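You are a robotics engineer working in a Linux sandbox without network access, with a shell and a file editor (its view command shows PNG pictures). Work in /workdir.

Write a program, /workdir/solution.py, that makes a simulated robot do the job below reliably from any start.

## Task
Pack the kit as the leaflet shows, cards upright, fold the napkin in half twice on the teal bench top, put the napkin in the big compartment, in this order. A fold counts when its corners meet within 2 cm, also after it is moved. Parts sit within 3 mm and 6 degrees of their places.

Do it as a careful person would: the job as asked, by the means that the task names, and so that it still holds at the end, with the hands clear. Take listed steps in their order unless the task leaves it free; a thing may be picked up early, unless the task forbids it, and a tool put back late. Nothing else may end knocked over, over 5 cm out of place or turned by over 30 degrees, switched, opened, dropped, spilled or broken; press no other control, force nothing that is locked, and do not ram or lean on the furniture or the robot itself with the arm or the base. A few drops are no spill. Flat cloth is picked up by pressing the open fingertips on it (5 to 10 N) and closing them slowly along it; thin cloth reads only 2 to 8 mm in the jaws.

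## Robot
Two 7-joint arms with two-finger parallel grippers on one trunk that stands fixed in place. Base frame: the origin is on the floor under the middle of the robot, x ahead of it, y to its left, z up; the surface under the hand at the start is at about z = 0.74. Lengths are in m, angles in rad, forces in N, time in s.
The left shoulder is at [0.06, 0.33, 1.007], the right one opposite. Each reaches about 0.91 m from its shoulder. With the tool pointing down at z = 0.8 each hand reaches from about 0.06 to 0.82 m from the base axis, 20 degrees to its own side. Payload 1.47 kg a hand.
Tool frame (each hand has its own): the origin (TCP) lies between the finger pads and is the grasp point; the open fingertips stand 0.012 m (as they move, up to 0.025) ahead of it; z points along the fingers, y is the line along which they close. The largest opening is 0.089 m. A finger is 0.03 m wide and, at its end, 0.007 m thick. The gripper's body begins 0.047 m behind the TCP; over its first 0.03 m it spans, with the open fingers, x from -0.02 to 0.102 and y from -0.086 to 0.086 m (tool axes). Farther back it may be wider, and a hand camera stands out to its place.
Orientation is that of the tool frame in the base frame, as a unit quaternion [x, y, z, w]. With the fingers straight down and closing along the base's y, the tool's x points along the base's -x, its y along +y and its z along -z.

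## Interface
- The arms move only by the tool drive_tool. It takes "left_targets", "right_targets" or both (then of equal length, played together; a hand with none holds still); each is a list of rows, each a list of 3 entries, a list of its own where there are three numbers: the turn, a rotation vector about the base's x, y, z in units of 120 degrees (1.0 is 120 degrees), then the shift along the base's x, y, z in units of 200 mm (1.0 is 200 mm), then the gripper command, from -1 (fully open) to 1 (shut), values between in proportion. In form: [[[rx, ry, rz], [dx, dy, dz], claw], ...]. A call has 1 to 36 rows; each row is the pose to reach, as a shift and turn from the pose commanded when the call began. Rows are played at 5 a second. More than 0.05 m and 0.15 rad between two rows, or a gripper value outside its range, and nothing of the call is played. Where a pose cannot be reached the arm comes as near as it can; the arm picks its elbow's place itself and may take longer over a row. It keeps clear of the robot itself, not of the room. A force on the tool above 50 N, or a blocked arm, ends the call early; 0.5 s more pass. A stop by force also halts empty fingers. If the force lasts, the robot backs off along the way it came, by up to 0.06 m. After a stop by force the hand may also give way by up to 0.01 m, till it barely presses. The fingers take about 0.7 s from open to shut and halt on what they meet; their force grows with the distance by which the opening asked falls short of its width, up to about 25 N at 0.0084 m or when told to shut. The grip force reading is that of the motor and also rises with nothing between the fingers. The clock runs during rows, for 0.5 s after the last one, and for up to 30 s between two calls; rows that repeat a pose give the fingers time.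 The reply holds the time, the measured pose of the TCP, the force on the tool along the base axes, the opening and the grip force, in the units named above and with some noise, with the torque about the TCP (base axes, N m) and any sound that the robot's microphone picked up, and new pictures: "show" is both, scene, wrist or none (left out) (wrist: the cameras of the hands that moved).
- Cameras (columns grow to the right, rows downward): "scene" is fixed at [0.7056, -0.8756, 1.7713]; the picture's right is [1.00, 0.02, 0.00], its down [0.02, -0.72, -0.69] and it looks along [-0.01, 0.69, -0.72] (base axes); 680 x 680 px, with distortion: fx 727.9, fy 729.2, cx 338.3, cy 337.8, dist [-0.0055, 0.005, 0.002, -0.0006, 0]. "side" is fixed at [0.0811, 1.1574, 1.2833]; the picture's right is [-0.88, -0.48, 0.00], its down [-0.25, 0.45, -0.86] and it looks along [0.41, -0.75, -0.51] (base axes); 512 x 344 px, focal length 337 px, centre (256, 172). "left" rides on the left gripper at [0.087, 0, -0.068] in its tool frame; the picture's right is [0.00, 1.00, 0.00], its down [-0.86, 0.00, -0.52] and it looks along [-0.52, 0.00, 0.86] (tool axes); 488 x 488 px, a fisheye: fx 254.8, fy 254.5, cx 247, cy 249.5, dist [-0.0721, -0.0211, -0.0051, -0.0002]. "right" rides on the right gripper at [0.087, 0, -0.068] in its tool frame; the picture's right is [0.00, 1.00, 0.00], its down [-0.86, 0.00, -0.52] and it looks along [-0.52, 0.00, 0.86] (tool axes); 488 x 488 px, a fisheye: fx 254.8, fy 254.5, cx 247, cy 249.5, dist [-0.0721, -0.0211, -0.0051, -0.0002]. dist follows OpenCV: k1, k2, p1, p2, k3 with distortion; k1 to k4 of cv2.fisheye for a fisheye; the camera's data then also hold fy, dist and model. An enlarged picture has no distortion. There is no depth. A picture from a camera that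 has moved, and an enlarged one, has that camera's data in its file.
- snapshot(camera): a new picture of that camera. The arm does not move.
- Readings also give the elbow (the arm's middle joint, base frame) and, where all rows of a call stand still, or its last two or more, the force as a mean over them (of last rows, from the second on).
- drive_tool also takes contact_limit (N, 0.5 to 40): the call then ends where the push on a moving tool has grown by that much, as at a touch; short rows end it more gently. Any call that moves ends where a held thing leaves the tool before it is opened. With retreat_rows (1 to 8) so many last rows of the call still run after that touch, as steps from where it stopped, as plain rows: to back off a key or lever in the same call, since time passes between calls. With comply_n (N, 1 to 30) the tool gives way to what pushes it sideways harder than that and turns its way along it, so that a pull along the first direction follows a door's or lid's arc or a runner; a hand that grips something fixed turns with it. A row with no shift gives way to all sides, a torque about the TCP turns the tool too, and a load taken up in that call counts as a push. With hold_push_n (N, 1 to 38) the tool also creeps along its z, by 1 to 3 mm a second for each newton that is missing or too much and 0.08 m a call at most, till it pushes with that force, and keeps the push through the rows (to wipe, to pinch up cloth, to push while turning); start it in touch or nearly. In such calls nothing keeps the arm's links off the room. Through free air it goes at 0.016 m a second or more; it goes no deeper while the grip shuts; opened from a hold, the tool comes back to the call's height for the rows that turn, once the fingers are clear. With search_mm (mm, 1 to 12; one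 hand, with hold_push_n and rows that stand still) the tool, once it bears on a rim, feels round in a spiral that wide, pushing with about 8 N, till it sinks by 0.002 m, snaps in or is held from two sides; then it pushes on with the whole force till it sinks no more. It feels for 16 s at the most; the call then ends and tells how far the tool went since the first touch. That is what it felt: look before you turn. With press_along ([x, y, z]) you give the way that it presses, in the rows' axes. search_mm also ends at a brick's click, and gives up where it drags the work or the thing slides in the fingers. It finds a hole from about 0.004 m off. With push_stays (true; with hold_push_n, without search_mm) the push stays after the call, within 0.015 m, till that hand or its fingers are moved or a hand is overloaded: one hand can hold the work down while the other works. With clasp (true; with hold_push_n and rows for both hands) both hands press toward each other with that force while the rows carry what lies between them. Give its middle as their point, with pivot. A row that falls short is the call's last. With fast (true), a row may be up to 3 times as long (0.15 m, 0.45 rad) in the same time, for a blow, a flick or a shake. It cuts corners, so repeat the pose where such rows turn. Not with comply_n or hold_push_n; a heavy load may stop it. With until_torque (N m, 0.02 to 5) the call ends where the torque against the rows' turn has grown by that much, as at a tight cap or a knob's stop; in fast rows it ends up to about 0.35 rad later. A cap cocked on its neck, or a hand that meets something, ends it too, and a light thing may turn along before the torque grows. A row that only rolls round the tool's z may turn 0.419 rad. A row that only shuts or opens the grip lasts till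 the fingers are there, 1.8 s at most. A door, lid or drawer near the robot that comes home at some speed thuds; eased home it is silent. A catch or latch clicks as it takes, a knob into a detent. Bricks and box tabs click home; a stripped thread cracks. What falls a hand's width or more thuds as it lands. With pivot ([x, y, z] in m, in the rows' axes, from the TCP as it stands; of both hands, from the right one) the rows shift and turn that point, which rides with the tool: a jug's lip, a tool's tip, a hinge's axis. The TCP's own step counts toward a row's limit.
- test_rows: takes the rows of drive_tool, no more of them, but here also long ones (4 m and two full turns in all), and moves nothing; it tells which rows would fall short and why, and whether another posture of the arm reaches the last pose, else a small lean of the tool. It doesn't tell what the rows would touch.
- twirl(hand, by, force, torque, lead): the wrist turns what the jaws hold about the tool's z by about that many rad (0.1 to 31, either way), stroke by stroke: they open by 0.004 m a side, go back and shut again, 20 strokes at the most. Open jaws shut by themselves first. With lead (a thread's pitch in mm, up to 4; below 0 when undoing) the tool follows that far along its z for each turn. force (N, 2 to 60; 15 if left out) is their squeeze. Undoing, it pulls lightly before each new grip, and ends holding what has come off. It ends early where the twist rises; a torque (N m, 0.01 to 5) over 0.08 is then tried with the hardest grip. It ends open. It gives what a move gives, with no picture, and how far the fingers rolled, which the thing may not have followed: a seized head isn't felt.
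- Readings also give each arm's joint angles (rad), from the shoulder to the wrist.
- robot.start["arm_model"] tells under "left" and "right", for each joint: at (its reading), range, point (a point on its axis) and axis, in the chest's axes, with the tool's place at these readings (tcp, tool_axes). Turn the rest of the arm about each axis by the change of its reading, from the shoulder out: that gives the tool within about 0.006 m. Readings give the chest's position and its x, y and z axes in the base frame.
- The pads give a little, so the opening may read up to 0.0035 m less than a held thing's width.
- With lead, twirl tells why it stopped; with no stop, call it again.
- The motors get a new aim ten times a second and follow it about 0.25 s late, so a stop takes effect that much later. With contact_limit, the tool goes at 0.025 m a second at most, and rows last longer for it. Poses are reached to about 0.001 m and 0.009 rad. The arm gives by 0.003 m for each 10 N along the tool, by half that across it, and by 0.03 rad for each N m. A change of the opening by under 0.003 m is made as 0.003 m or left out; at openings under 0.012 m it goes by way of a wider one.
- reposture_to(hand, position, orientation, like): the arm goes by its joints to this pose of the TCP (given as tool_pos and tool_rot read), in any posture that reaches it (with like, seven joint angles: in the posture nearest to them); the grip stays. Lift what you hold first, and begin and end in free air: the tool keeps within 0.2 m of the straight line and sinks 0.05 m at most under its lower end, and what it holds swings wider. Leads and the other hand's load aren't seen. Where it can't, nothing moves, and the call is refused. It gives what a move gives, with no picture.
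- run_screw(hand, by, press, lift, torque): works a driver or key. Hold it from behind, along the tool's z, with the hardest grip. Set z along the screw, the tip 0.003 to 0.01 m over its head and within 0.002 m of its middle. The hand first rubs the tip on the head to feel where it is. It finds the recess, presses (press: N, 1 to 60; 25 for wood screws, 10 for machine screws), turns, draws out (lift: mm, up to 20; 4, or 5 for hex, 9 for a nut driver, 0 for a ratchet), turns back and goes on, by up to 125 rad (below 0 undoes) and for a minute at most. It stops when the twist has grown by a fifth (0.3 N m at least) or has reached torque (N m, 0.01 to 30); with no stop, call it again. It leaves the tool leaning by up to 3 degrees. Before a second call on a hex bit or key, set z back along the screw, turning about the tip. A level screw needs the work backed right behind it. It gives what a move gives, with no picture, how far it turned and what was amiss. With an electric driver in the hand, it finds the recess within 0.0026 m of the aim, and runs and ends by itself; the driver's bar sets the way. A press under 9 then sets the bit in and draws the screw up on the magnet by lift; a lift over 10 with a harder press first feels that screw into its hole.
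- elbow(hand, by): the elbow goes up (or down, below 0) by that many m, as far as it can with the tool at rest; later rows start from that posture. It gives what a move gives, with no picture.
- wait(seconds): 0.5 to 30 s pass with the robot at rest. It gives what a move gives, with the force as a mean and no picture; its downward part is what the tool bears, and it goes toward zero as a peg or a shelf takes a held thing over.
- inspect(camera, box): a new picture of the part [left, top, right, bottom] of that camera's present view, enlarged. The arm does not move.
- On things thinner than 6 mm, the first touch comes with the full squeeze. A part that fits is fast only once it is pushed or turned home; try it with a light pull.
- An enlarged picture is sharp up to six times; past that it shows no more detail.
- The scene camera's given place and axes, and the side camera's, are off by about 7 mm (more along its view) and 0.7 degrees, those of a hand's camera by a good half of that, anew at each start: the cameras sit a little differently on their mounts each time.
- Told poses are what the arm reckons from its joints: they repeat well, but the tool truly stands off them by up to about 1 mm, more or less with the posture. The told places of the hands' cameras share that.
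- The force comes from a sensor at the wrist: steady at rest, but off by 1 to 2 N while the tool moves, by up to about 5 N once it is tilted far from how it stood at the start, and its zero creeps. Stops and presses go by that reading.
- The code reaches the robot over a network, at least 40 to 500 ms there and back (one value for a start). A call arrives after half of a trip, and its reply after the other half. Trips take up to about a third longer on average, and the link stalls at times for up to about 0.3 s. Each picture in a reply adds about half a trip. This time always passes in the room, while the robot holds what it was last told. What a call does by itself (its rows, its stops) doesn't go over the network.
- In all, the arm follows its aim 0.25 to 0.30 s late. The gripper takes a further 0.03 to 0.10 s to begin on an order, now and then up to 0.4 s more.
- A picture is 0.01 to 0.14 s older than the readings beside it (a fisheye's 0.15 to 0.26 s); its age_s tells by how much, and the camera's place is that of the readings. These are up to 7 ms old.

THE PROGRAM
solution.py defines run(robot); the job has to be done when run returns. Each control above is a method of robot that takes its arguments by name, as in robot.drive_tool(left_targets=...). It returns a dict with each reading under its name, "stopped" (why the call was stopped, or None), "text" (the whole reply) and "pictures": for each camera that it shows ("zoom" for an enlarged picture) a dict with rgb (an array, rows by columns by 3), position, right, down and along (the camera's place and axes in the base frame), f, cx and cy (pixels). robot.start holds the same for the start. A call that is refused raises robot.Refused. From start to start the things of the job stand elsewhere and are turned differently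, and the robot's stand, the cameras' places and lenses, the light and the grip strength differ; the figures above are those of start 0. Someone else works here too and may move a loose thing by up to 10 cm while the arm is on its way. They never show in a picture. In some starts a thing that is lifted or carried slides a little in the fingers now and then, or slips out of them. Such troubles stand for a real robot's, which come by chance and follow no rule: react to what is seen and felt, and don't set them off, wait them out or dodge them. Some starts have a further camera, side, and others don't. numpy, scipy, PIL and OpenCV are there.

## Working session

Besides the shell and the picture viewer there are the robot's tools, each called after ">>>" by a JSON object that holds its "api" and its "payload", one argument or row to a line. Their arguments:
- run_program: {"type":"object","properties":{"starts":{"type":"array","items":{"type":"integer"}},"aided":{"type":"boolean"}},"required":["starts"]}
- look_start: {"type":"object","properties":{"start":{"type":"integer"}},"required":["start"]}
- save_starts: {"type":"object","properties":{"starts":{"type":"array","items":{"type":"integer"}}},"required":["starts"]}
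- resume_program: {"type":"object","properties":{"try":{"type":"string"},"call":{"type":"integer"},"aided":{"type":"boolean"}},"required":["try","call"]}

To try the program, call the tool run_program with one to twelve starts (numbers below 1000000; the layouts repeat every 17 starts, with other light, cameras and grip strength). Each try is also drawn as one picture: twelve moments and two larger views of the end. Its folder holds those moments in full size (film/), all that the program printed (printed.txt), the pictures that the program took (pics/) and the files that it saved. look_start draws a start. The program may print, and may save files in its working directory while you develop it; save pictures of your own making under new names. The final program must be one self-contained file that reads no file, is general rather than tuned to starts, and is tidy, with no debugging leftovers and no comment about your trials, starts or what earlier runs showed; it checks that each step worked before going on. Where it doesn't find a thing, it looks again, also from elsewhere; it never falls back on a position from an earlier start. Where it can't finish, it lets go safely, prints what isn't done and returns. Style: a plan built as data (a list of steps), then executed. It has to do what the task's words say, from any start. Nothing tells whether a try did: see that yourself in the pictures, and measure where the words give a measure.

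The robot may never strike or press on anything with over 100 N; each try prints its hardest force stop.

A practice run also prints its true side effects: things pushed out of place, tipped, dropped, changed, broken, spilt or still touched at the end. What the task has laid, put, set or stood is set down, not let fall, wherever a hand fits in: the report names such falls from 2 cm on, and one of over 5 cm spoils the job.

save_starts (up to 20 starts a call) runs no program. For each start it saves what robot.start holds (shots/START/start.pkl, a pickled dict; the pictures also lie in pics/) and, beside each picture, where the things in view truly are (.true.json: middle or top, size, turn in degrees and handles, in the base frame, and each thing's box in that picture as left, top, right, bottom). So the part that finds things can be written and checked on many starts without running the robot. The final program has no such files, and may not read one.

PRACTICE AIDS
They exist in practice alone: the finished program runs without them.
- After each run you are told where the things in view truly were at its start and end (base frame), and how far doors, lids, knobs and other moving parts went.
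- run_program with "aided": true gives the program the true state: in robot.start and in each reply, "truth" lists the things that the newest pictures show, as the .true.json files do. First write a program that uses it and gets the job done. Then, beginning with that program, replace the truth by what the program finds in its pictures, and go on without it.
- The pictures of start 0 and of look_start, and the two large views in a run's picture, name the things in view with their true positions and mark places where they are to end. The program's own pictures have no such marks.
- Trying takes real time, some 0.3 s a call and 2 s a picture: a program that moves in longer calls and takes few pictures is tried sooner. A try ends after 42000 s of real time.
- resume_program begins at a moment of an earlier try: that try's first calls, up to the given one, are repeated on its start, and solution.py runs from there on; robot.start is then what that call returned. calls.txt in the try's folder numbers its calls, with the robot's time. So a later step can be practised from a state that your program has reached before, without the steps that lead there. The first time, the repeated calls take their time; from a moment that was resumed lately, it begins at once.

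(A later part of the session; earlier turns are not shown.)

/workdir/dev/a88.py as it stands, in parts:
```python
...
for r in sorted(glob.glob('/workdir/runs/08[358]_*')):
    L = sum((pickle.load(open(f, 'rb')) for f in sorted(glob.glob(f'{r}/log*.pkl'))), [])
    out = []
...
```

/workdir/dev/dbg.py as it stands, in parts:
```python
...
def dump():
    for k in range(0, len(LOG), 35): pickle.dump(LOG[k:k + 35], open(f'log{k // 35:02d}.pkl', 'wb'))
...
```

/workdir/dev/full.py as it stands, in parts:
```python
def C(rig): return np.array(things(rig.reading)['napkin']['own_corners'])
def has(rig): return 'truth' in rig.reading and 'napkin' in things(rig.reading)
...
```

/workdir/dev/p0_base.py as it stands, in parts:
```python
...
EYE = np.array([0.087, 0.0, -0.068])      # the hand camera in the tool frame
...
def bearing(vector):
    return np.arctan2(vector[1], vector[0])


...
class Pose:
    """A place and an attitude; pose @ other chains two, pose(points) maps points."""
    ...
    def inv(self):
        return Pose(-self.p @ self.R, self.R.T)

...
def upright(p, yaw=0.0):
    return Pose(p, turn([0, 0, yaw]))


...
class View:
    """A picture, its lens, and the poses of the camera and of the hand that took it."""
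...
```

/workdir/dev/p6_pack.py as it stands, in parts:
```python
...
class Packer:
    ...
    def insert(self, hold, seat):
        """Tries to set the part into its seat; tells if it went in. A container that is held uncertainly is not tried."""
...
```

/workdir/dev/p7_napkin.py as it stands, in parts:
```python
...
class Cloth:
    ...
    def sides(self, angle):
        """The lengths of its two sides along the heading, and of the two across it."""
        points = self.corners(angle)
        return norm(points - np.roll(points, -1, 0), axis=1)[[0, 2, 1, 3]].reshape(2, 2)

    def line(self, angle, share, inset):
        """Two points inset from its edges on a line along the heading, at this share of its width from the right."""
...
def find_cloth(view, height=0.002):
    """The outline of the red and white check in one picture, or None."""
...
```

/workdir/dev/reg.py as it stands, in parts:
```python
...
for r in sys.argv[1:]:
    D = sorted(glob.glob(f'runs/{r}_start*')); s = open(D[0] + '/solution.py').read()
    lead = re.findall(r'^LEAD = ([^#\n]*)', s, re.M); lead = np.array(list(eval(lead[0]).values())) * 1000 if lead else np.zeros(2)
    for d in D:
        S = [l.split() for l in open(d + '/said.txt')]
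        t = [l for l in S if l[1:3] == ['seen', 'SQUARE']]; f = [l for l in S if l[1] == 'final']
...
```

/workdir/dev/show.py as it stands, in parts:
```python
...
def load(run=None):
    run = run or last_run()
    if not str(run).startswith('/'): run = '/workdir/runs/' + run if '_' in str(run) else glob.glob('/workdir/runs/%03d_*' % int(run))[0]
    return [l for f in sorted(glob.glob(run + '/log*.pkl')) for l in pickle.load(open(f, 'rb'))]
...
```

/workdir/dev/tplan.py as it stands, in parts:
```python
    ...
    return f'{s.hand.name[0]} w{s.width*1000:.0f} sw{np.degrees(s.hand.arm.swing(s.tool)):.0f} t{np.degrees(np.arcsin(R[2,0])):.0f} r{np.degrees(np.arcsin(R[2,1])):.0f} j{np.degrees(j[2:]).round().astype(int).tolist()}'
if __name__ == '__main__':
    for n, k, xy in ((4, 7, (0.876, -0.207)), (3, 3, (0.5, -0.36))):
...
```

>>> {"api": "run_program", "payload": {
  "starts": [113,114,115,116,117,118,119,120]
}}

```text
start 113: the program ran to its end; ended at 972 s after 637 calls; force stops 0; side effects: none; picture: runs/096_start113/film.png
truly, at the start (base frame, m): gift box middle [0.576, -0.142, 0.758], turned -85.0 degrees; dill seed jar middle [0.677, -0.525, 0.773], turned -157.0 degrees; mustard seed jar middle [0.644, -0.418, 0.773], turned -173.0 degrees; chilli flake jar middle [0.866, -0.337, 0.773], turned 50.0 degrees; peppercorn jar middle [0.528, -0.514, 0.773], turned -112.0 degrees; garlic bulb middle [0.704, -0.415, 0.766], turned -147.0 degrees; salt pot middle [0.507, -0.441, 0.769], turned 86.0 degrees; vinegar bottle middle [0.365, -0.49, 0.793], turned 17.0 degrees; wooden tamper middle [0.354, -0.382, 0.785], turned -50.0 degrees; box divider middle [0.55, -0.344, 0.767], turned -1.0 degrees; gift card middle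 [0.72, -0.345, 0.773], turned -1.0 degrees; kit price ticket middle [0.855, -0.428, 0.769], turned -71.0 degrees; napkin middle [0.594, 0.24, 0.742], its own corners [[0.439, 0.393, 0.741], [0.442, 0.087, 0.741], [0.749, 0.084, 0.741], [0.745, 0.399, 0.741]], 92% lying open; teal bench top top [0.613, -0.01, 0.74], turned -90.0 degrees; big compartment top [0.52, -0.147, 0.746], turned -85.0 degrees; divider rack middle [0.605, -0.345, 0.748], turned -1.0 degrees
truly, at the end (base frame, m): gift box middle [0.568, -0.146, 0.758], turned -82.0 degrees; dill seed jar middle [0.645, -0.055, 0.779], turned -108.0 degrees; mustard seed jar middle [0.652, -0.108, 0.779], turned -135.0 degrees; chilli flake jar middle [0.659, -0.16, 0.779], turned 109.0 degrees; peppercorn jar middle [0.667, -0.213, 0.779], turned -74.0 degrees; garlic bulb middle [0.7, -0.047, 0.772], turned -83.0 degrees; salt pot middle [0.706, -0.099, 0.775], turned 124.0 degrees; vinegar bottle middle [0.714, -0.152, 0.799], turned 64.0 degrees; wooden tamper middle [0.722, -0.205, 0.791], turned 7.0 degrees; box divider middle [0.623, -0.138, 0.769], turned 98.0 degrees; gift card middle [0.392, -0.134, 0.773], turned 98.0 degrees; kit price ticket middle [0.406, -0.227, 0.769], turned -82.0 degrees; napkin middle [0.46, 0.106, 0.743], its own corners [[0.39, 0.186, 0.741], [0.395, 0.186, 0.744], [0.39, 0.187, 0.743], [0.388, 0.183, 0.741]], 25% lying open; teal bench top top [0.613, -0.01, 0.74], turned -90.0 degrees; big compartment top [0.512, -0.154, 0.746], turned -82.0 degrees; cup tread middle [0.488, -0.91, 0.746], turned -90.0 degrees
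Stopped: the napkin cannot be carried: out of reach: row 6 (row 6: the arm would meet the other arm; short by 0.003 m and 0.07 rad). Not done: put the napkin in the big compartment; smooth it there; tighten its fold there; see that it lies in the compartment.

start 114: the program ran to its end; ended at 945 s after 593 calls; force stops 0; side effects: none; picture: runs/096_start114/film.png
truly, at the start (base frame, m): gift box middle [0.631, -0.054, 0.758], turned -89.0 degrees; dill seed jar middle [0.807, -0.435, 0.773], turned -137.0 degrees; mustard seed jar middle [0.908, -0.223, 0.773], turned 74.0 degrees; chilli flake jar middle [0.334, -0.267, 0.773], turned 25.0 degrees; peppercorn jar middle [0.466, -0.315, 0.773], turned -101.0 degrees; garlic bulb middle [0.705, -0.31, 0.766], turned 104.0 degrees; salt pot middle [0.536, -0.286, 0.769], turned 152.0 degrees; vinegar bottle middle [0.376, -0.092, 0.793], turned -84.0 degrees; wooden tamper middle [0.669, -0.374, 0.785], turned 114.0 degrees; box divider middle [0.573, -0.215, 0.767], turned 0.0 degrees; gift card middle [0.743, -0.214, 0.773], turned 0.0 degrees; kit price ticket middle [0.845, -0.301, 0.769], turned -64.0 degrees; napkin middle [0.639, 0.336, 0.742], its own corners [[0.456, 0.455, 0.741], [0.521, 0.155, 0.741], [0.823, 0.214, 0.741], [0.756, 0.522, 0.741]], 92% lying open; teal bench top top [0.613, 0.09, 0.74], turned -90.0 degrees; big compartment top [0.575, -0.054, 0.746], turned -89.0 degrees; divider rack middle [0.628, -0.215, 0.748], turned 0.0 degrees
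truly, at the end (base frame, m): gift box middle [0.632, -0.055, 0.758], turned -89.0 degrees; dill seed jar middle [0.719, 0.026, 0.779], turned -101.0 degrees; mustard seed jar middle [0.72, -0.028, 0.779], turned 34.0 degrees; chilli flake jar middle [0.72, -0.08, 0.779], turned 46.0 degrees; peppercorn jar middle [0.722, -0.134, 0.779], turned -90.0 degrees; garlic bulb middle [0.774, 0.027, 0.772], turned 146.0 degrees; salt pot middle [0.777, -0.026, 0.775], turned 143.0 degrees; vinegar bottle middle [0.777, -0.08, 0.799], turned -23.0 degrees; wooden tamper middle [0.778, -0.132, 0.791], turned 144.0 degrees; box divider middle [0.687, -0.054, 0.769], turned 91.0 degrees; gift card middle [0.457, -0.022, 0.773], turned 91.0 degrees; kit price ticket middle [0.459, -0.115, 0.769], turned -89.0 degrees; napkin middle [0.568, -0.05, 0.751], its own corners [[0.492, 0.029, 0.747], [0.484, 0.007, 0.749], [0.489, 0.008, 0.749], [0.491, 0.026, 0.747]], 24% lying open; teal bench top top [0.613, 0.09, 0.74], turned -90.0 degrees; big compartment top [0.576, -0.056, 0.746], turned -89.0 degrees; cup tread middle [0.488, -0.81, 0.746], turned -90.0 degrees
The kit is packed, and the napkin lies folded in the big compartment.

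start 115: the program ran to its end; ended at 920 s after 595 calls; force stops 0; side effects: none; picture: runs/096_start115/film.png
truly, at the start (base frame, m): gift box middle [0.539, -0.045, 0.758], turned -94.0 degrees; dill seed jar middle [0.846, -0.418, 0.773], turned -64.0 degrees; mustard seed jar middle [0.859, -0.278, 0.773], turned 66.0 degrees; chilli flake jar middle [0.42, -0.447, 0.773], turned 81.0 degrees; peppercorn jar middle [0.653, -0.426, 0.773], turned 119.0 degrees; garlic bulb middle [0.432, -0.336, 0.766], turned 50.0 degrees; salt pot middle [0.341, -0.279, 0.769], turned -44.0 degrees; vinegar bottle middle [0.591, -0.415, 0.793], turned -179.0 degrees; wooden tamper middle [0.747, -0.411, 0.785], turned 158.0 degrees; box divider middle [0.546, -0.238, 0.767], turned 6.0 degrees; gift card middle [0.715, -0.22, 0.773], turned 6.0 degrees; kit price ticket middle [0.669, -0.351, 0.769], turned -52.0 degrees; napkin middle [0.547, 0.282, 0.742], its own corners [[0.361, 0.395, 0.741], [0.434, 0.098, 0.741], [0.734, 0.166, 0.741], [0.658, 0.471, 0.741]], 92% lying open; teal bench top top [0.613, 0.09, 0.74], turned -90.0 degrees; big compartment top [0.483, -0.041, 0.746], turned -94.0 degrees; cup tread middle [0.488, -0.81, 0.746], turned -90.0 degrees
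truly, at the end (base frame, m): gift box middle [0.541, -0.044, 0.758], turned -94.0 degrees; dill seed jar middle [0.634, 0.031, 0.779], turned -42.0 degrees; mustard seed jar middle [0.631, -0.023, 0.779], turned 72.0 degrees; chilli flake jar middle [0.628, -0.075, 0.779], turned 127.0 degrees; peppercorn jar middle [0.625, -0.128, 0.779], turned 145.0 degrees; garlic bulb middle [0.689, 0.027, 0.772], turned 103.0 degrees; salt pot middle [0.686, -0.026, 0.775], turned -7.0 degrees; vinegar bottle middle [0.682, -0.078, 0.799], turned -143.0 degrees; wooden tamper middle [0.679, -0.132, 0.791], turned -165.0 degrees; box divider middle [0.596, -0.047, 0.769], turned 86.0 degrees; gift card middle [0.372, 0.003, 0.773], turned 86.0 degrees; kit price ticket middle [0.366, -0.09, 0.769], turned -94.0 degrees; napkin middle [0.486, -0.035, 0.751], its own corners [[0.416, 0.042, 0.747], [0.415, 0.044, 0.751], [0.424, 0.047, 0.748], [0.415, 0.042, 0.748]], 24% lying open; teal bench top top [0.613, 0.09, 0.74], turned -90.0 degrees; big compartment top [0.485, -0.04, 0.746], turned -94.0 degrees; cup tread middle [0.488, -0.81, 0.746], turned -90.0 degrees
The kit is packed, and the napkin lies folded in the big compartment.

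start 116: the program ran to its end; ended at 1067 s after 616 calls; force stops 0; side effects: none; picture: runs/096_start116/film.png
truly, at the start (base frame, m): gift box middle [0.596, -0.058, 0.758], turned -92.0 degrees; dill seed jar middle [0.568, -0.393, 0.773], turned 87.0 degrees; mustard seed jar middle [0.349, -0.262, 0.773], turned 153.0 degrees; chilli flake jar middle [0.718, -0.356, 0.773], turned -125.0 degrees; peppercorn jar middle [0.459, -0.272, 0.773], turned 100.0 degrees; garlic bulb middle [0.634, -0.376, 0.766], turned -5.0 degrees; salt pot middle [0.63, -0.299, 0.769], turned -148.0 degrees; vinegar bottle middle [0.804, -0.395, 0.793], turned -172.0 degrees; wooden tamper middle [0.383, -0.347, 0.785], turned -41.0 degrees; box divider middle [0.573, -0.215, 0.767], turned 0.0 degrees; gift card middle [0.743, -0.214, 0.773], turned 0.0 degrees; kit price ticket middle [0.859, -0.208, 0.769], turned -95.0 degrees; napkin middle [0.635, 0.311, 0.742], its own corners [[0.459, 0.44, 0.741], [0.507, 0.137, 0.741], [0.812, 0.179, 0.741], [0.762, 0.49, 0.741]], 93% lying open; teal bench top top [0.613, 0.09, 0.74], turned -90.0 degrees; big compartment top [0.54, -0.056, 0.746], turned -92.0 degrees; cup tread middle [0.488, -0.81, 0.746], turned -90.0 degrees
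truly, at the end (base frame, m): gift box middle [0.596, -0.058, 0.758], turned -92.0 degrees; dill seed jar middle [0.687, 0.019, 0.779], turned 145.0 degrees; mustard seed jar middle [0.685, -0.034, 0.779], turned 141.0 degrees; chilli flake jar middle [0.683, -0.087, 0.779], turned -107.0 degrees; peppercorn jar middle [0.682, -0.142, 0.779], turned 108.0 degrees; garlic bulb middle [0.742, 0.017, 0.772], turned -43.0 degrees; salt pot middle [0.741, -0.036, 0.775], turned -131.0 degrees; vinegar bottle middle [0.739, -0.089, 0.799], turned -154.0 degrees; wooden tamper middle [0.737, -0.143, 0.791], turned -3.0 degrees; box divider middle [0.651, -0.06, 0.769], turned 88.0 degrees; gift card middle [0.424, -0.015, 0.773], turned 88.0 degrees; kit price ticket middle [0.421, -0.109, 0.769], turned -92.0 degrees; napkin middle [0.535, -0.05, 0.752], its own corners [[0.464, 0.024, 0.747], [0.457, 0.016, 0.749], [0.463, 0.021, 0.749], [0.463, 0.022, 0.747]], 23% lying open; teal bench top top [0.613, 0.09, 0.74], turned -90.0 degrees; big compartment top [0.54, -0.056, 0.746], turned -92.0 degrees; cup tread middle [0.488, -0.81, 0.746], turned -90.0 degrees
The kit is packed, and the napkin lies folded in the big compartment.

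start 117: the program ran to its end; ended at 899 s after 597 calls; force stops 0; side effects: none; picture: runs/096_start117/film.png
truly, at the start (base frame, m): gift box middle [0.616, -0.059, 0.758], turned -90.0 degrees; dill seed jar middle [0.904, -0.138, 0.773], turned -79.0 degrees; mustard seed jar middle [0.374, -0.208, 0.773], turned -154.0 degrees; chilli flake jar middle [0.464, -0.326, 0.773], turned -51.0 degrees; peppercorn jar middle [0.669, -0.356, 0.773], turned 107.0 degrees; garlic bulb middle [0.55, -0.31, 0.766], turned -27.0 degrees; salt pot middle [0.635, -0.285, 0.769], turned 35.0 degrees; vinegar bottle middle [0.533, -0.427, 0.793], turned -173.0 degrees; wooden tamper middle [0.32, -0.292, 0.785], turned 84.0 degrees; box divider middle [0.544, -0.213, 0.767], turned -1.0 degrees; gift card middle [0.714, -0.215, 0.773], turned -1.0 degrees; kit price ticket middle [0.731, -0.381, 0.769], turned -96.0 degrees; napkin middle [0.559, 0.305, 0.742], its own corners [[0.377, 0.425, 0.741], [0.44, 0.125, 0.741], [0.742, 0.182, 0.741], [0.677, 0.49, 0.741]], 93% lying open; teal bench top top [0.613, 0.09, 0.74], turned -90.0 degrees; big compartment top [0.56, -0.058, 0.746], turned -90.0 degrees; cup tread middle [0.488, -0.81, 0.746], turned -90.0 degrees
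truly, at the end (base frame, m): gift box middle [0.617, -0.058, 0.758], turned -90.0 degrees; dill seed jar middle [0.705, 0.02, 0.779], turned -100.0 degrees; mustard seed jar middle [0.706, -0.033, 0.779], turned -85.0 degrees; chilli flake jar middle [0.705, -0.086, 0.779], turned -41.0 degrees; peppercorn jar middle [0.705, -0.139, 0.779], turned 117.0 degrees; garlic bulb middle [0.762, 0.02, 0.772], turned -23.0 degrees; salt pot middle [0.76, -0.033, 0.775], turned 55.0 degrees; vinegar bottle middle [0.761, -0.085, 0.799], turned -144.0 degrees; wooden tamper middle [0.76, -0.138, 0.791], turned 114.0 degrees; box divider middle [0.672, -0.058, 0.769], turned 90.0 degrees; gift card middle [0.443, -0.02, 0.773], turned 90.0 degrees; kit price ticket middle [0.442, -0.114, 0.769], turned -90.0 degrees; napkin middle [0.55, -0.052, 0.749], its own corners [[0.475, 0.025, 0.747], [0.471, 0.015, 0.75], [0.472, 0.015, 0.749], [0.475, 0.021, 0.747]], 25% lying open; teal bench top top [0.613, 0.09, 0.74], turned -90.0 degrees; big compartment top [0.561, -0.058, 0.746], turned -90.0 degrees; cup tread middle [0.488, -0.81, 0.746], turned -90.0 degrees
The kit is packed, and the napkin lies folded in the big compartment.

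start 118: the program ran to its end; ended at 982 s after 568 calls; force stops 0; side effects: none; picture: runs/096_start118/film.png
truly, at the start (base frame, m): gift box middle [0.621, -0.134, 0.758], turned -94.0 degrees; dill seed jar middle [0.443, -0.386, 0.773], turned 58.0 degrees; mustard seed jar middle [0.481, -0.544, 0.773], turned 55.0 degrees; chilli flake jar middle [0.851, -0.415, 0.773], turned 173.0 degrees; peppercorn jar middle [0.49, -0.447, 0.773], turned 52.0 degrees; garlic bulb middle [0.681, -0.391, 0.766], turned 88.0 degrees; salt pot middle [0.313, -0.372, 0.769], turned 44.0 degrees; vinegar bottle middle [0.824, -0.317, 0.793], turned -100.0 degrees; wooden tamper middle [0.642, -0.473, 0.785], turned 61.0 degrees; box divider middle [0.528, -0.31, 0.767], turned 1.0 degrees; gift card middle [0.698, -0.306, 0.773], turned 1.0 degrees; kit price ticket middle [0.743, -0.4, 0.769], turned -82.0 degrees; napkin middle [0.617, 0.219, 0.742], its own corners [[0.451, 0.359, 0.741], [0.478, 0.054, 0.741], [0.784, 0.075, 0.741], [0.756, 0.389, 0.741]], 93% lying open; teal bench top top [0.613, -0.01, 0.74], turned -90.0 degrees; big compartment top [0.565, -0.13, 0.746], turned -94.0 degrees; divider rack middle [0.583, -0.309, 0.748], turned 1.0 degrees
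truly, at the end (base frame, m): gift box middle [0.621, -0.134, 0.758], turned -94.0 degrees; dill seed jar middle [0.715, -0.06, 0.779], turned 84.0 degrees; mustard seed jar middle [0.712, -0.114, 0.779], turned 102.0 degrees; chilli flake jar middle [0.707, -0.166, 0.779], turned -141.0 degrees; peppercorn jar middle [0.705, -0.22, 0.779], turned 78.0 degrees; garlic bulb middle [0.769, -0.063, 0.772], turned 112.0 degrees; salt pot middle [0.767, -0.117, 0.775], turned 110.0 degrees; vinegar bottle middle [0.764, -0.17, 0.799], turned -84.0 degrees; wooden tamper middle [0.76, -0.222, 0.791], turned 97.0 degrees; box divider middle [0.677, -0.137, 0.769], turned 86.0 degrees; gift card middle [0.45, -0.087, 0.773], turned 86.0 degrees; kit price ticket middle [0.444, -0.181, 0.769], turned -94.0 degrees; napkin middle [0.546, -0.125, 0.75], its own corners [[0.484, -0.04, 0.747], [0.479, -0.045, 0.749], [0.481, -0.044, 0.749], [0.482, -0.041, 0.747]], 24% lying open; teal bench top top [0.613, -0.01, 0.74], turned -90.0 degrees; big compartment top [0.565, -0.13, 0.746], turned -94.0 degrees; cup tread middle [0.488, -0.91, 0.746], turned -90.0 degrees
The kit is packed, and the napkin lies folded in the big compartment.

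start 119: the program ran to its end; ended at 957 s after 624 calls; force stops 0; side effects: none; picture: runs/096_start119/film.png
truly, at the start (base frame, m): gift box middle [0.646, 0.063, 0.758], turned -89.0 degrees; dill seed jar middle [0.852, -0.324, 0.773], turned 113.0 degrees; mustard seed jar middle [0.646, -0.214, 0.773], turned -30.0 degrees; chilli flake jar middle [0.743, -0.319, 0.773], turned -59.0 degrees; peppercorn jar middle [0.513, -0.295, 0.773], turned 111.0 degrees; garlic bulb middle [0.748, -0.182, 0.766], turned 120.0 degrees; salt pot middle [0.579, -0.267, 0.769], turned -10.0 degrees; vinegar bottle middle [0.74, -0.253, 0.793], turned 151.0 degrees; wooden tamper middle [0.379, -0.115, 0.785], turned -33.0 degrees; box divider middle [0.63, -0.123, 0.767], turned 0.0 degrees; gift card middle [0.8, -0.122, 0.773], turned 0.0 degrees; kit price ticket middle [0.899, -0.119, 0.769], turned -76.0 degrees; napkin middle [0.617, 0.405, 0.742], its own corners [[0.417, 0.49, 0.741], [0.532, 0.207, 0.741], [0.819, 0.317, 0.741], [0.7, 0.608, 0.741]], 93% lying open; teal bench top top [0.663, 0.19, 0.74], turned -90.0 degrees; big compartment top [0.59, 0.062, 0.746], turned -89.0 degrees; cup tread middle [0.538, -0.71, 0.746], turned -90.0 degrees
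truly, at the end (base frame, m): gift box middle [0.647, 0.064, 0.758], turned -89.0 degrees; dill seed jar middle [0.734, 0.145, 0.779], turned 124.0 degrees; mustard seed jar middle [0.735, 0.092, 0.779], turned -49.0 degrees; chilli flake jar middle [0.736, 0.039, 0.779], turned -28.0 degrees; peppercorn jar middle [0.737, -0.014, 0.779], turned 112.0 degrees; garlic bulb middle [0.789, 0.146, 0.772], turned 148.0 degrees; salt pot middle [0.791, 0.092, 0.775], turned -9.0 degrees; vinegar bottle middle [0.792, 0.04, 0.799], turned 142.0 degrees; wooden tamper middle [0.791, -0.013, 0.791], turned -72.0 degrees; box divider middle [0.702, 0.064, 0.769], turned 91.0 degrees; gift card middle [0.475, 0.097, 0.773], turned 91.0 degrees; kit price ticket middle [0.474, 0.004, 0.769], turned -89.0 degrees; napkin middle [0.583, 0.072, 0.751], its own corners [[0.51, 0.139, 0.747], [0.498, 0.135, 0.749], [0.503, 0.138, 0.749], [0.503, 0.137, 0.747]], 24% lying open; teal bench top top [0.663, 0.19, 0.74], turned -90.0 degrees; big compartment top [0.591, 0.063, 0.746], turned -89.0 degrees; cup tread middle [0.538, -0.71, 0.746], turned -90.0 degrees
The kit is packed, and the napkin lies folded in the big compartment.

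start 120: the program ran to its end; ended at 1013 s after 593 calls; force stops 0; side effects: none; picture: runs/096_start120/film.png
truly, at the start (base frame, m): gift box middle [0.61, -0.001, 0.758], turned -91.0 degrees; dill seed jar middle [0.829, -0.345, 0.773], turned 126.0 degrees; mustard seed jar middle [0.332, -0.166, 0.773], turned 85.0 degrees; chilli flake jar middle [0.607, -0.228, 0.773], turned -103.0 degrees; peppercorn jar middle [0.504, -0.236, 0.773], turned 97.0 degrees; garlic bulb middle [0.424, -0.363, 0.766], turned -34.0 degrees; salt pot middle [0.545, -0.326, 0.769], turned -143.0 degrees; vinegar bottle middle [0.655, -0.311, 0.793], turned 87.0 degrees; wooden tamper middle [0.759, -0.345, 0.785], turned -44.0 degrees; box divider middle [0.639, -0.154, 0.767], turned 0.0 degrees; gift card middle [0.809, -0.154, 0.773], turned 0.0 degrees; kit price ticket middle [0.71, -0.23, 0.769], turned -117.0 degrees; napkin middle [0.607, 0.375, 0.742], its own corners [[0.411, 0.469, 0.741], [0.513, 0.18, 0.741], [0.805, 0.278, 0.741], [0.699, 0.574, 0.741]], 92% lying open; teal bench top top [0.613, 0.14, 0.74], turned -90.0 degrees; big compartment top [0.554, -0.001, 0.746], turned -91.0 degrees; cup tread middle [0.488, -0.76, 0.746], turned -90.0 degrees
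truly, at the end (base frame, m): gift box middle [0.611, -0.001, 0.758], turned -91.0 degrees; dill seed jar middle [0.699, 0.077, 0.779], turned 155.0 degrees; mustard seed jar middle [0.7, 0.024, 0.779], turned 145.0 degrees; chilli flake jar middle [0.698, -0.029, 0.779], turned -84.0 degrees; peppercorn jar middle [0.698, -0.082, 0.779], turned 97.0 degrees; garlic bulb middle [0.755, 0.076, 0.772], turned 27.0 degrees; salt pot middle [0.754, 0.023, 0.775], turned -114.0 degrees; vinegar bottle middle [0.754, -0.029, 0.799], turned 106.0 degrees; wooden tamper middle [0.753, -0.083, 0.791], turned -15.0 degrees; box divider middle [0.666, -0.003, 0.769], turned 89.0 degrees; gift card middle [0.436, 0.037, 0.773], turned 89.0 degrees; kit price ticket middle [0.437, -0.057, 0.769], turned -91.0 degrees; napkin middle [0.544, -0.003, 0.754], its own corners [[0.487, 0.08, 0.747], [0.478, 0.073, 0.749], [0.471, 0.068, 0.749], [0.486, 0.078, 0.747]], 21% lying open; teal bench top top [0.613, 0.14, 0.74], turned -90.0 degrees; big compartment top [0.555, -0.001, 0.746], turned -91.0 degrees; cup tread middle [0.488, -0.76, 0.746], turned -90.0 degrees
The kit is packed, and the napkin lies folded in the big compartment.
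```

```bash
cd /workdir; tail -32 runs/096_start113/calls.txt | cut -c1-210; ls runs/096_start113/pics | tail -4
```

```text
606 921.5 s drive_tool
607 923.7 s drive_tool
608 925.1 s drive_tool
609 926.8 s drive_tool
610 927.8 s drive_tool
611 928.6 s drive_tool
612 930.4 s drive_tool
613 931.2 s drive_tool
614 932.0 s drive_tool
615 932.9 s drive_tool
616 933.0 s snapshot
617 934.7 s drive_tool
618 939.5 s drive_tool
619 940.7 s drive_tool
620 941.6 s drive_tool
621 944.0 s drive_tool
622 945.3 s drive_tool
623 950.5 s drive_tool
624 951.8 s drive_tool
625 953.6 s drive_tool
626 954.5 s drive_tool
627 956.2 s drive_tool
628 957.9 s drive_tool
629 959.5 s drive_tool
630 961.1 s drive_tool
631 962.1 s drive_tool
632 963.9 s drive_tool
633 965.5 s drive_tool
634 967.7 s drive_tool
635 969.1 s drive_tool
636 970.5 s drive_tool
637 972.2 s drive_tool
654_left.json
654_left.png
669_left.json
669_left.png
```

View /workdir/runs/096_start113/film.png

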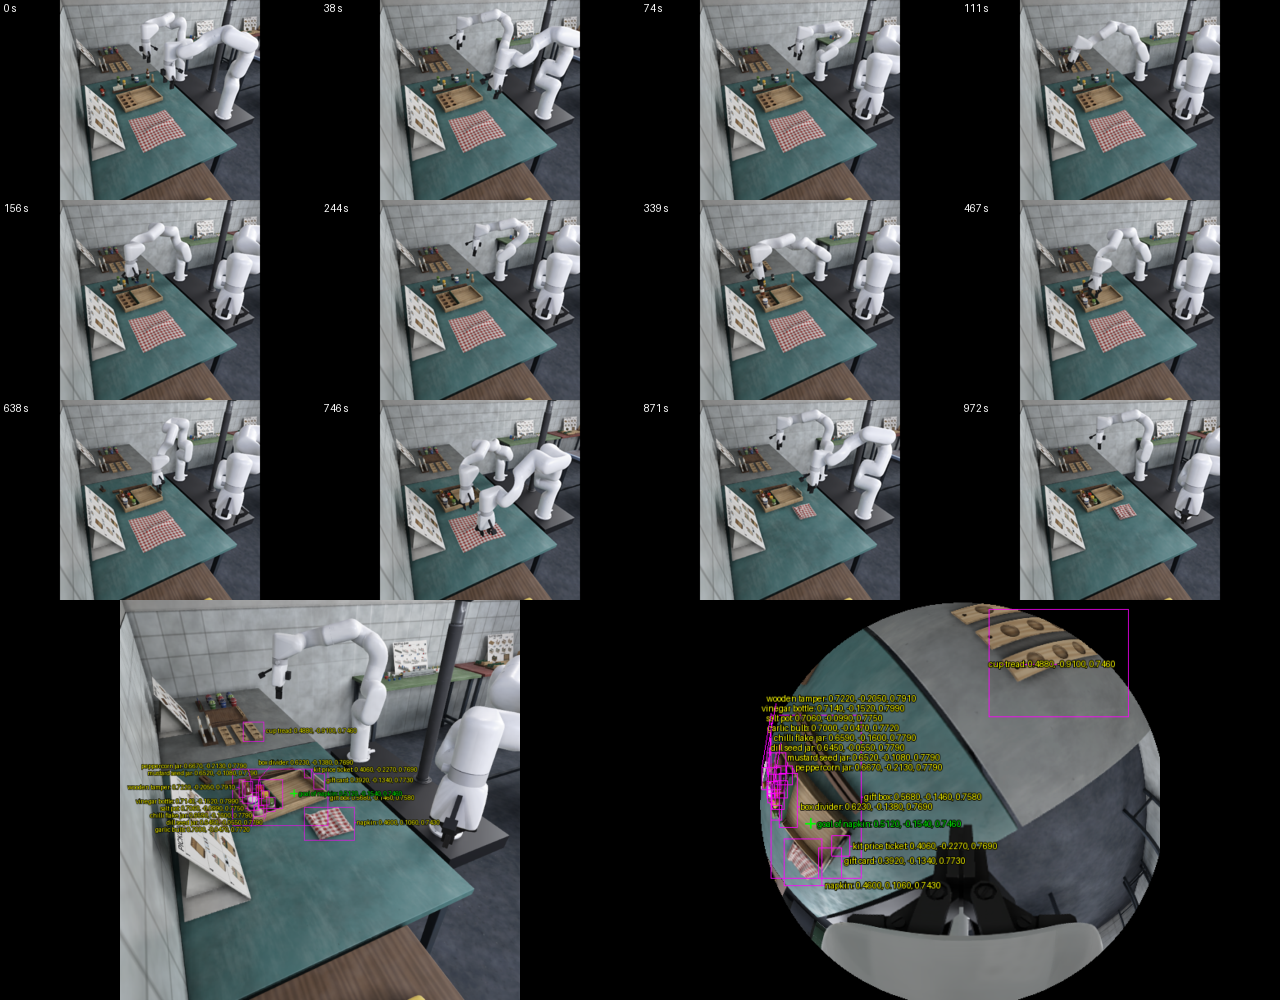

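```bash
cd /workdir && ls runs/096_start113/pics | grep png | tail -7 | tr '\n' ' '; cat > /tmp/v5.py <<'E'
import sys; sys.path.insert(0,'/workdir/dev')
from lib import *
def say(*a): pass
import lib; lib.say=say
F=sorted(glob.glob('runs/096_start113/pics/*.png'))[-6:]; ims=[]
for f in F:
    d=json.load(open(f[:-3]+'json')); d['rgb']=cv2.imread(f)[...,::-1].copy(); ims.append(cv2.resize(d['rgb'],(366,366)))
    v=View(d); R=np.array([[0,-0.857,-0.516],[1,0,0],[0,-0.516,0.857]]); v.tcp=v.told@Pose(EYE,R).inv()
    c=find_cloth(v)
    print(f[-12:],(v.tcp.p*1000).round(),round(np.degrees(v.tcp.yaw)), c and (c.sides(0)*1000).round().tolist(), c and (c.line(np.pi/2,0.5,0.02)[:,:2]*1000).round().tolist())
cv2.imwrite('/tmp/m1.png',np.vstack([np.hstack(ims[:3]),np.hstack(ims[3:])])[...,::-1])
E
python3 /tmp/v5.py
```

```text
606_left.png 607_right.png 623_left.png 633_left.png 649_left.png 654_left.png 669_left.png 07_right.png [457. 178. 767.] -61 None None
623_left.png [411. 108. 938.] 0 [[155.0, 144.0], [164.0, 157.0]] [[453.0, 41.0], [460.0, 163.0]]
633_left.png [439. 163. 842.] 87 [[85.0, 150.0], [184.0, 169.0]] [[440.0, 31.0], [463.0, 161.0]]
649_left.png [385. 106. 938.] 0 [[155.0, 146.0], [166.0, 158.0]] [[454.0, 41.0], [461.0, 164.0]]
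654_left.png [ 602. -148. 1087.] -17 None None
669_left.png [ 568.  -44. 1047.] 11 [[134.0, 141.0], [161.0, 164.0]] [[458.0, 45.0], [460.0, 168.0]]
```

View /tmp/m1.png

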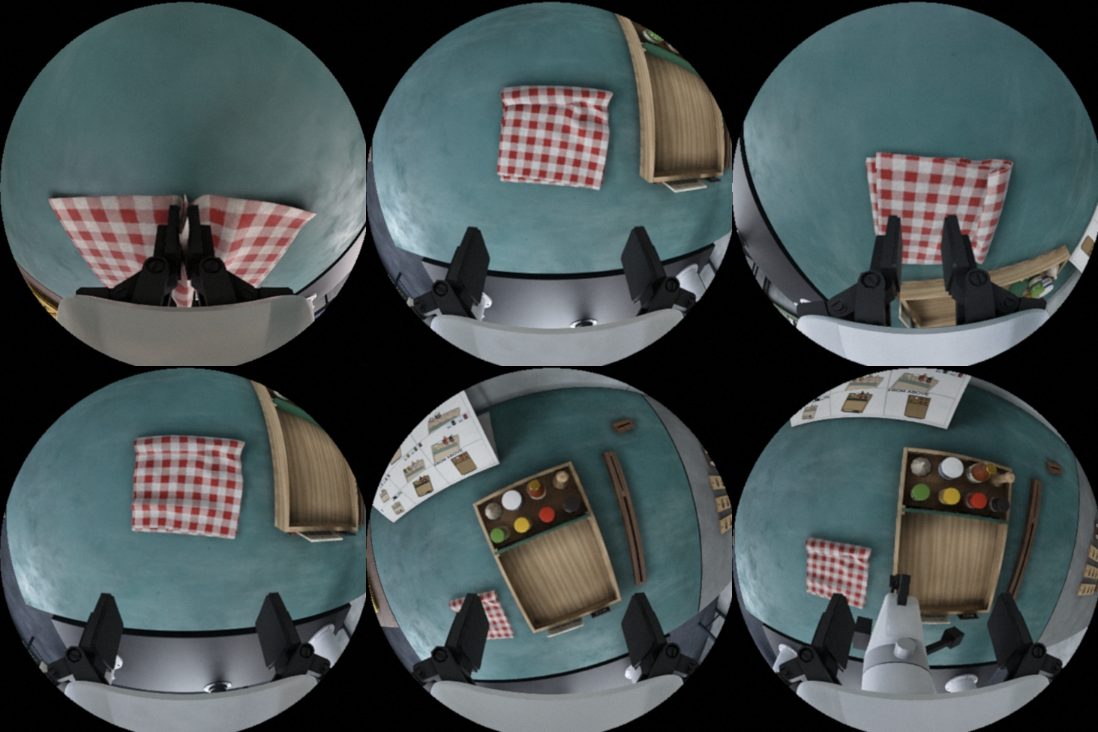

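```bash
cd /workdir && cat > dev/pa.py <<'E'
# true corner places in the pair frame at each centring look, against the fold's outcome
import sys; sys.path.insert(0,'/workdir/dev')
from lib import *
import os
def napkin(l):
    T=l['truth']; T={t['name']:t for t in (T['things'] if isinstance(T,dict) else T)}; return np.array(T['napkin']['own_corners'])
def load(d):
    c=f'/tmp/pa_{os.path.basename(d)}.pkl'
    if not os.path.exists(c):
        L = sum((pickle.load(open(f, 'rb')) for f in sorted(glob.glob(d+'/log*.pkl'))), [])
        S=[l for l in open(d+'/said.txt')]
        ks=[(int(l[:3]),l[4:].split()[0]) for l in S if l[4:].split()[0] in ('centre','final')]
        sq=[l.split() for l in S if 'seen SQ' in l]; hg=[l.split() for l in S if 'hang SQ' in l]; ld=[l.split() for l in S if 'laid SQ' in l]
        g=lambda t: eval(t[0][4])+eval(t[0][6]) if t else None
        seq=''.join('|' if l[4:].split()[0]=='stroke' else l[4:].split()[0][0] for l in S if l[4:].split()[0] in ('centre','final','stroke')).strip('|')
        pickle.dump(([(w,L[k-2],L[k-1]) for k,w in ks],g(sq),g(hg),g(ld),seq),open(c,'wb'))
    return pickle.load(open(c,'rb'))
def pairf(a,b):
    l,r=(Pose(*x['tcp'])([0,0,0.022]) for x in (a,b)); assert a['hand']=='left' and b['hand']=='right'
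    return upright(l,bearing(l-r))
def pred(a,b):
    c=pairf(a,b).inv()(napkin(a))*1000   # x outward, y along
    return np.array([abs(c[[0,3],1]).mean()-abs(c[[1,2],1]).mean(), c[[0,3],0].mean()-c[[1,2],0].mean()])
def LA(x): return np.array([(x[1]+x[2]-x[0])/2,(x[4]+x[5]-x[3])/2])
if __name__=='__main__':
    X=[]
    for r in sys.argv[1:]:
        for d in sorted(glob.glob(f'runs/{r}_start*')):
            V,sq,hg,ld,seq=load(d)
            if not V or not sq: continue
            P=[pred(a,b) for w,a,b in V]; it=iter(P)
            print(d[5:].replace('_start',':'),''.join(c if c=='|' else '%.0f,%.0f '%tuple(next(it)) for c in seq),'hang',LA(hg).round(),'laid',LA(ld).round(),'seen',LA(sq).round()) if r>'091' else 0
            X.append([*P[-1],*LA(hg),*LA(ld),*LA(sq)])
    X=np.array(X); print(X.mean(0),X.std(0))
    for k in (2,4,6): D=X[:,k:k+2]-X[:,:2]; print(np.median(D,0),1.48*np.median(abs(D-np.median(D,0)),0),D.std(0))
E
python3 dev/pa.py 083 085 088 089 092 093 094
```

```text
092:102 9,2 |13,-1 9,3 14,1 |20,-5 17,-1 20,-6 |20,-4  hang [26. -4.] laid [ 23. -10.] seen [ 20. -14.]
092:103 9,-4 10,0 |13,-2 13,-4 |6,1  hang [6. 3.] laid [1. 2.] seen [1. 2.]
092:104 11,-2 |13,-3 |11,-3  hang [13. -2.] laid [ 6. -2.] seen [ 4. -2.]
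092:89 5,2 9,4 |12,1 15,3 |21,1 13,8 |13,2  hang [16.  1.] laid [11. -1.] seen [10. -4.]
092:90 10,-3 16,-6 |20,-9 |22,-12  hang [ 22. -12.] laid [ 18. -13.] seen [ 17. -14.]
092:91 14,-9 6,2 |10,3 8,-0 8,4 |2,7  hang [8. 4.] laid [0. 4.] seen [0. 4.]
092:92 10,-1 10,-1 |14,-2 |13,-1  hang [ 18. -11.] laid [ 12. -12.] seen [  8. -14.]
092:93 11,-4 9,6 |14,4 11,3 |10,3  hang [14.  0.] laid [10.  0.] seen [10. -2.]
093:100 0,4 4,1 |2,7 9,-9 6,-1 |-1,9  hang [3. 2.] laid [-1.  2.] seen [-1.  2.]
093:101 5,3 |4,6 |2,6  hang [3. 6.] laid [-4.  6.] seen [-4.  8.]
093:94 -1,2 6,3 0,9 |5,7 |6,3  hang [3. 2.] laid [-1.  3.] seen [-2.  3.]
093:95 4,-1 -1,15 |0,15 2,10 |-4,14  hang [-6. 16.] laid [-9. 14.] seen [-8. 15.]
093:96 2,3 7,-3 |15,-5 10,4 6,4 |5,2  hang [ 2. -3.] laid [-3. -3.] seen [-4. -2.]
093:97 -2,11 1,3 6,1 |9,-2 6,9 |15,-6  hang [ 6. -8.] laid [ 1. -8.] seen [-0. -8.]
093:98 9,-2 6,4 |6,6 8,2 |-0,4  hang [0. 6.] laid [-6.  7.] seen [-6.  8.]
093:99 -1,5 -0,7 |5,4 2,12 5,9 |7,3  hang [11.  0.] laid [5. 2.] seen [5. 1.]
094:105 6,-0 11,-9 11,-4 |11,-3 |9,1  hang [13. -8.] laid [ 6. -6.] seen [ 6. -6.]
094:106 6,-3 17,-9 11,-4 |13,-2 18,-8 15,-7 |5,-0  hang [14. -2.] laid [14. -8.] seen [ 10. -10.]
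094:107 -3,9 4,3 |-1,1 7,4 10,-2 |2,-5 -3,0 19,-10 12,-3 |10,-6  hang [ 12. -10.] laid [ 7. -8.] seen [  4. -10.]
094:108 7,-0 9,1 |9,-2 10,-2 |5,-1  hang [4. 2.] laid [-0.  2.] seen [-1.  2.]
094:109 4,4 7,-2 |13,-6 10,-3 |8,-2  hang [12. -8.] laid [ 6. -8.] seen [ 4. -9.]
094:110 5,-2 9,-5 |11,-5 11,-4 |11,-6  hang [12. -3.] laid [ 4. -2.] seen [ 3. -3.]
094:111 0,6 7,1 |6,3 5,7 |7,3  hang [10.  1.] laid [5. 0.] seen [4. 0.]
094:112 7,-1 8,-6 |7,-4 14,-7 |14,-7  hang [ 19. -12.] laid [ 14. -15.] seen [ 12. -16.]
[ 8.29  2.08 10.08 -0.53  4.09 -0.61  3.32 -1.43] [6.59 6.78 7.26 7.19 8.05 7.41 7.16 8.27]
[ 2.04 -2.07] [4.27 3.94] [4.42 4.69]
[-3.27 -2.1 ] [3.7  4.91] [5.39 4.42]
[-4.61 -2.56] [3.63 5.14] [5.18 5.16]
```

```bash
cd /workdir && cat > /tmp/v6.py <<'E'
import sys; sys.path.insert(0,'/workdir/dev')
from pa import *
X=[];Y=[]
for r in '083 085 088 089 092 093 094'.split():
    for d in sorted(glob.glob(f'runs/{r}_start*')):
        V,sq,hg,ld,seq=load(d)
        if not V or not sq: continue
        it=iter([pred(a,b) for w,a,b in V]); G=[[next(it) for c in g] for g in seq.split('|')]
        X.append([G[0][0],G[0][-1],G[1][0],G[-2][-1],G[-1][-1]]); Y.append(LA(sq))
X=np.array(X);Y=np.array(Y); ok=Y[:,0]>-20; X=X[ok];Y=Y[ok]
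for k in (0,1):
    print('sd',X[:,:,k].std(0),'mean',X[:,:,k].mean(0),Y[:,k].mean(),Y[:,k].std())
    for cols in ([0],[1],[3],[4],[3,4],[0,1,3,4]):
        A=np.c_[X[:,cols,k],np.ones(len(X))]; c=np.linalg.lstsq(A,Y[:,k],rcond=None)[0]; print('  ',cols,c,(Y[:,k]-A@c).std().round(2))
ims=[]
for d in ('094_start106','093_start95'):
    V=load('runs/'+d)[0]
    for w,a,b in (V[0],V[-2],V[-1]): ims.append(np.vstack([a['rgb'][170:400],b['rgb'][170:400]]))
cv2.imwrite('/tmp/m1.png',np.vstack([np.hstack(ims[:3]),np.hstack(ims[3:])])[...,::-1])
E
python3 /tmp/v6.py
```

```text
sd [4.33 3.54 4.65 4.28 6.59] mean [ 6.47  7.71  9.62 10.16  8.29] 3.324561403508772 7.161355372591517
   [0] [0.47 0.26] 6.86
   [1] [ 1.  -4.4] 6.22
   [3] [ 1.03 -7.14] 5.64
   [4] [ 0.78 -3.15] 4.98
   [3, 4] [ 0.35  0.62 -5.36] 4.87
   [0, 1, 3, 4] [ 0.07 -0.22  0.44  0.64 -5.18] 4.85
sd [5.17 5.47 5.7  6.23 6.78] mean [0.6  1.26 0.96 1.7  2.08] -1.4298245614035088 8.270873962863428
   [0] [ 0.6  -1.79] 7.66
   [1] [ 0.82 -2.46] 6.95
   [3] [ 0.85 -2.88] 6.34
   [4] [ 0.95 -3.41] 5.15
   [3, 4] [ 0.08  0.9  -3.43] 5.14
   [0, 1, 3, 4] [ 0.13 -0.11  0.06  0.93 -3.42] 5.09
```

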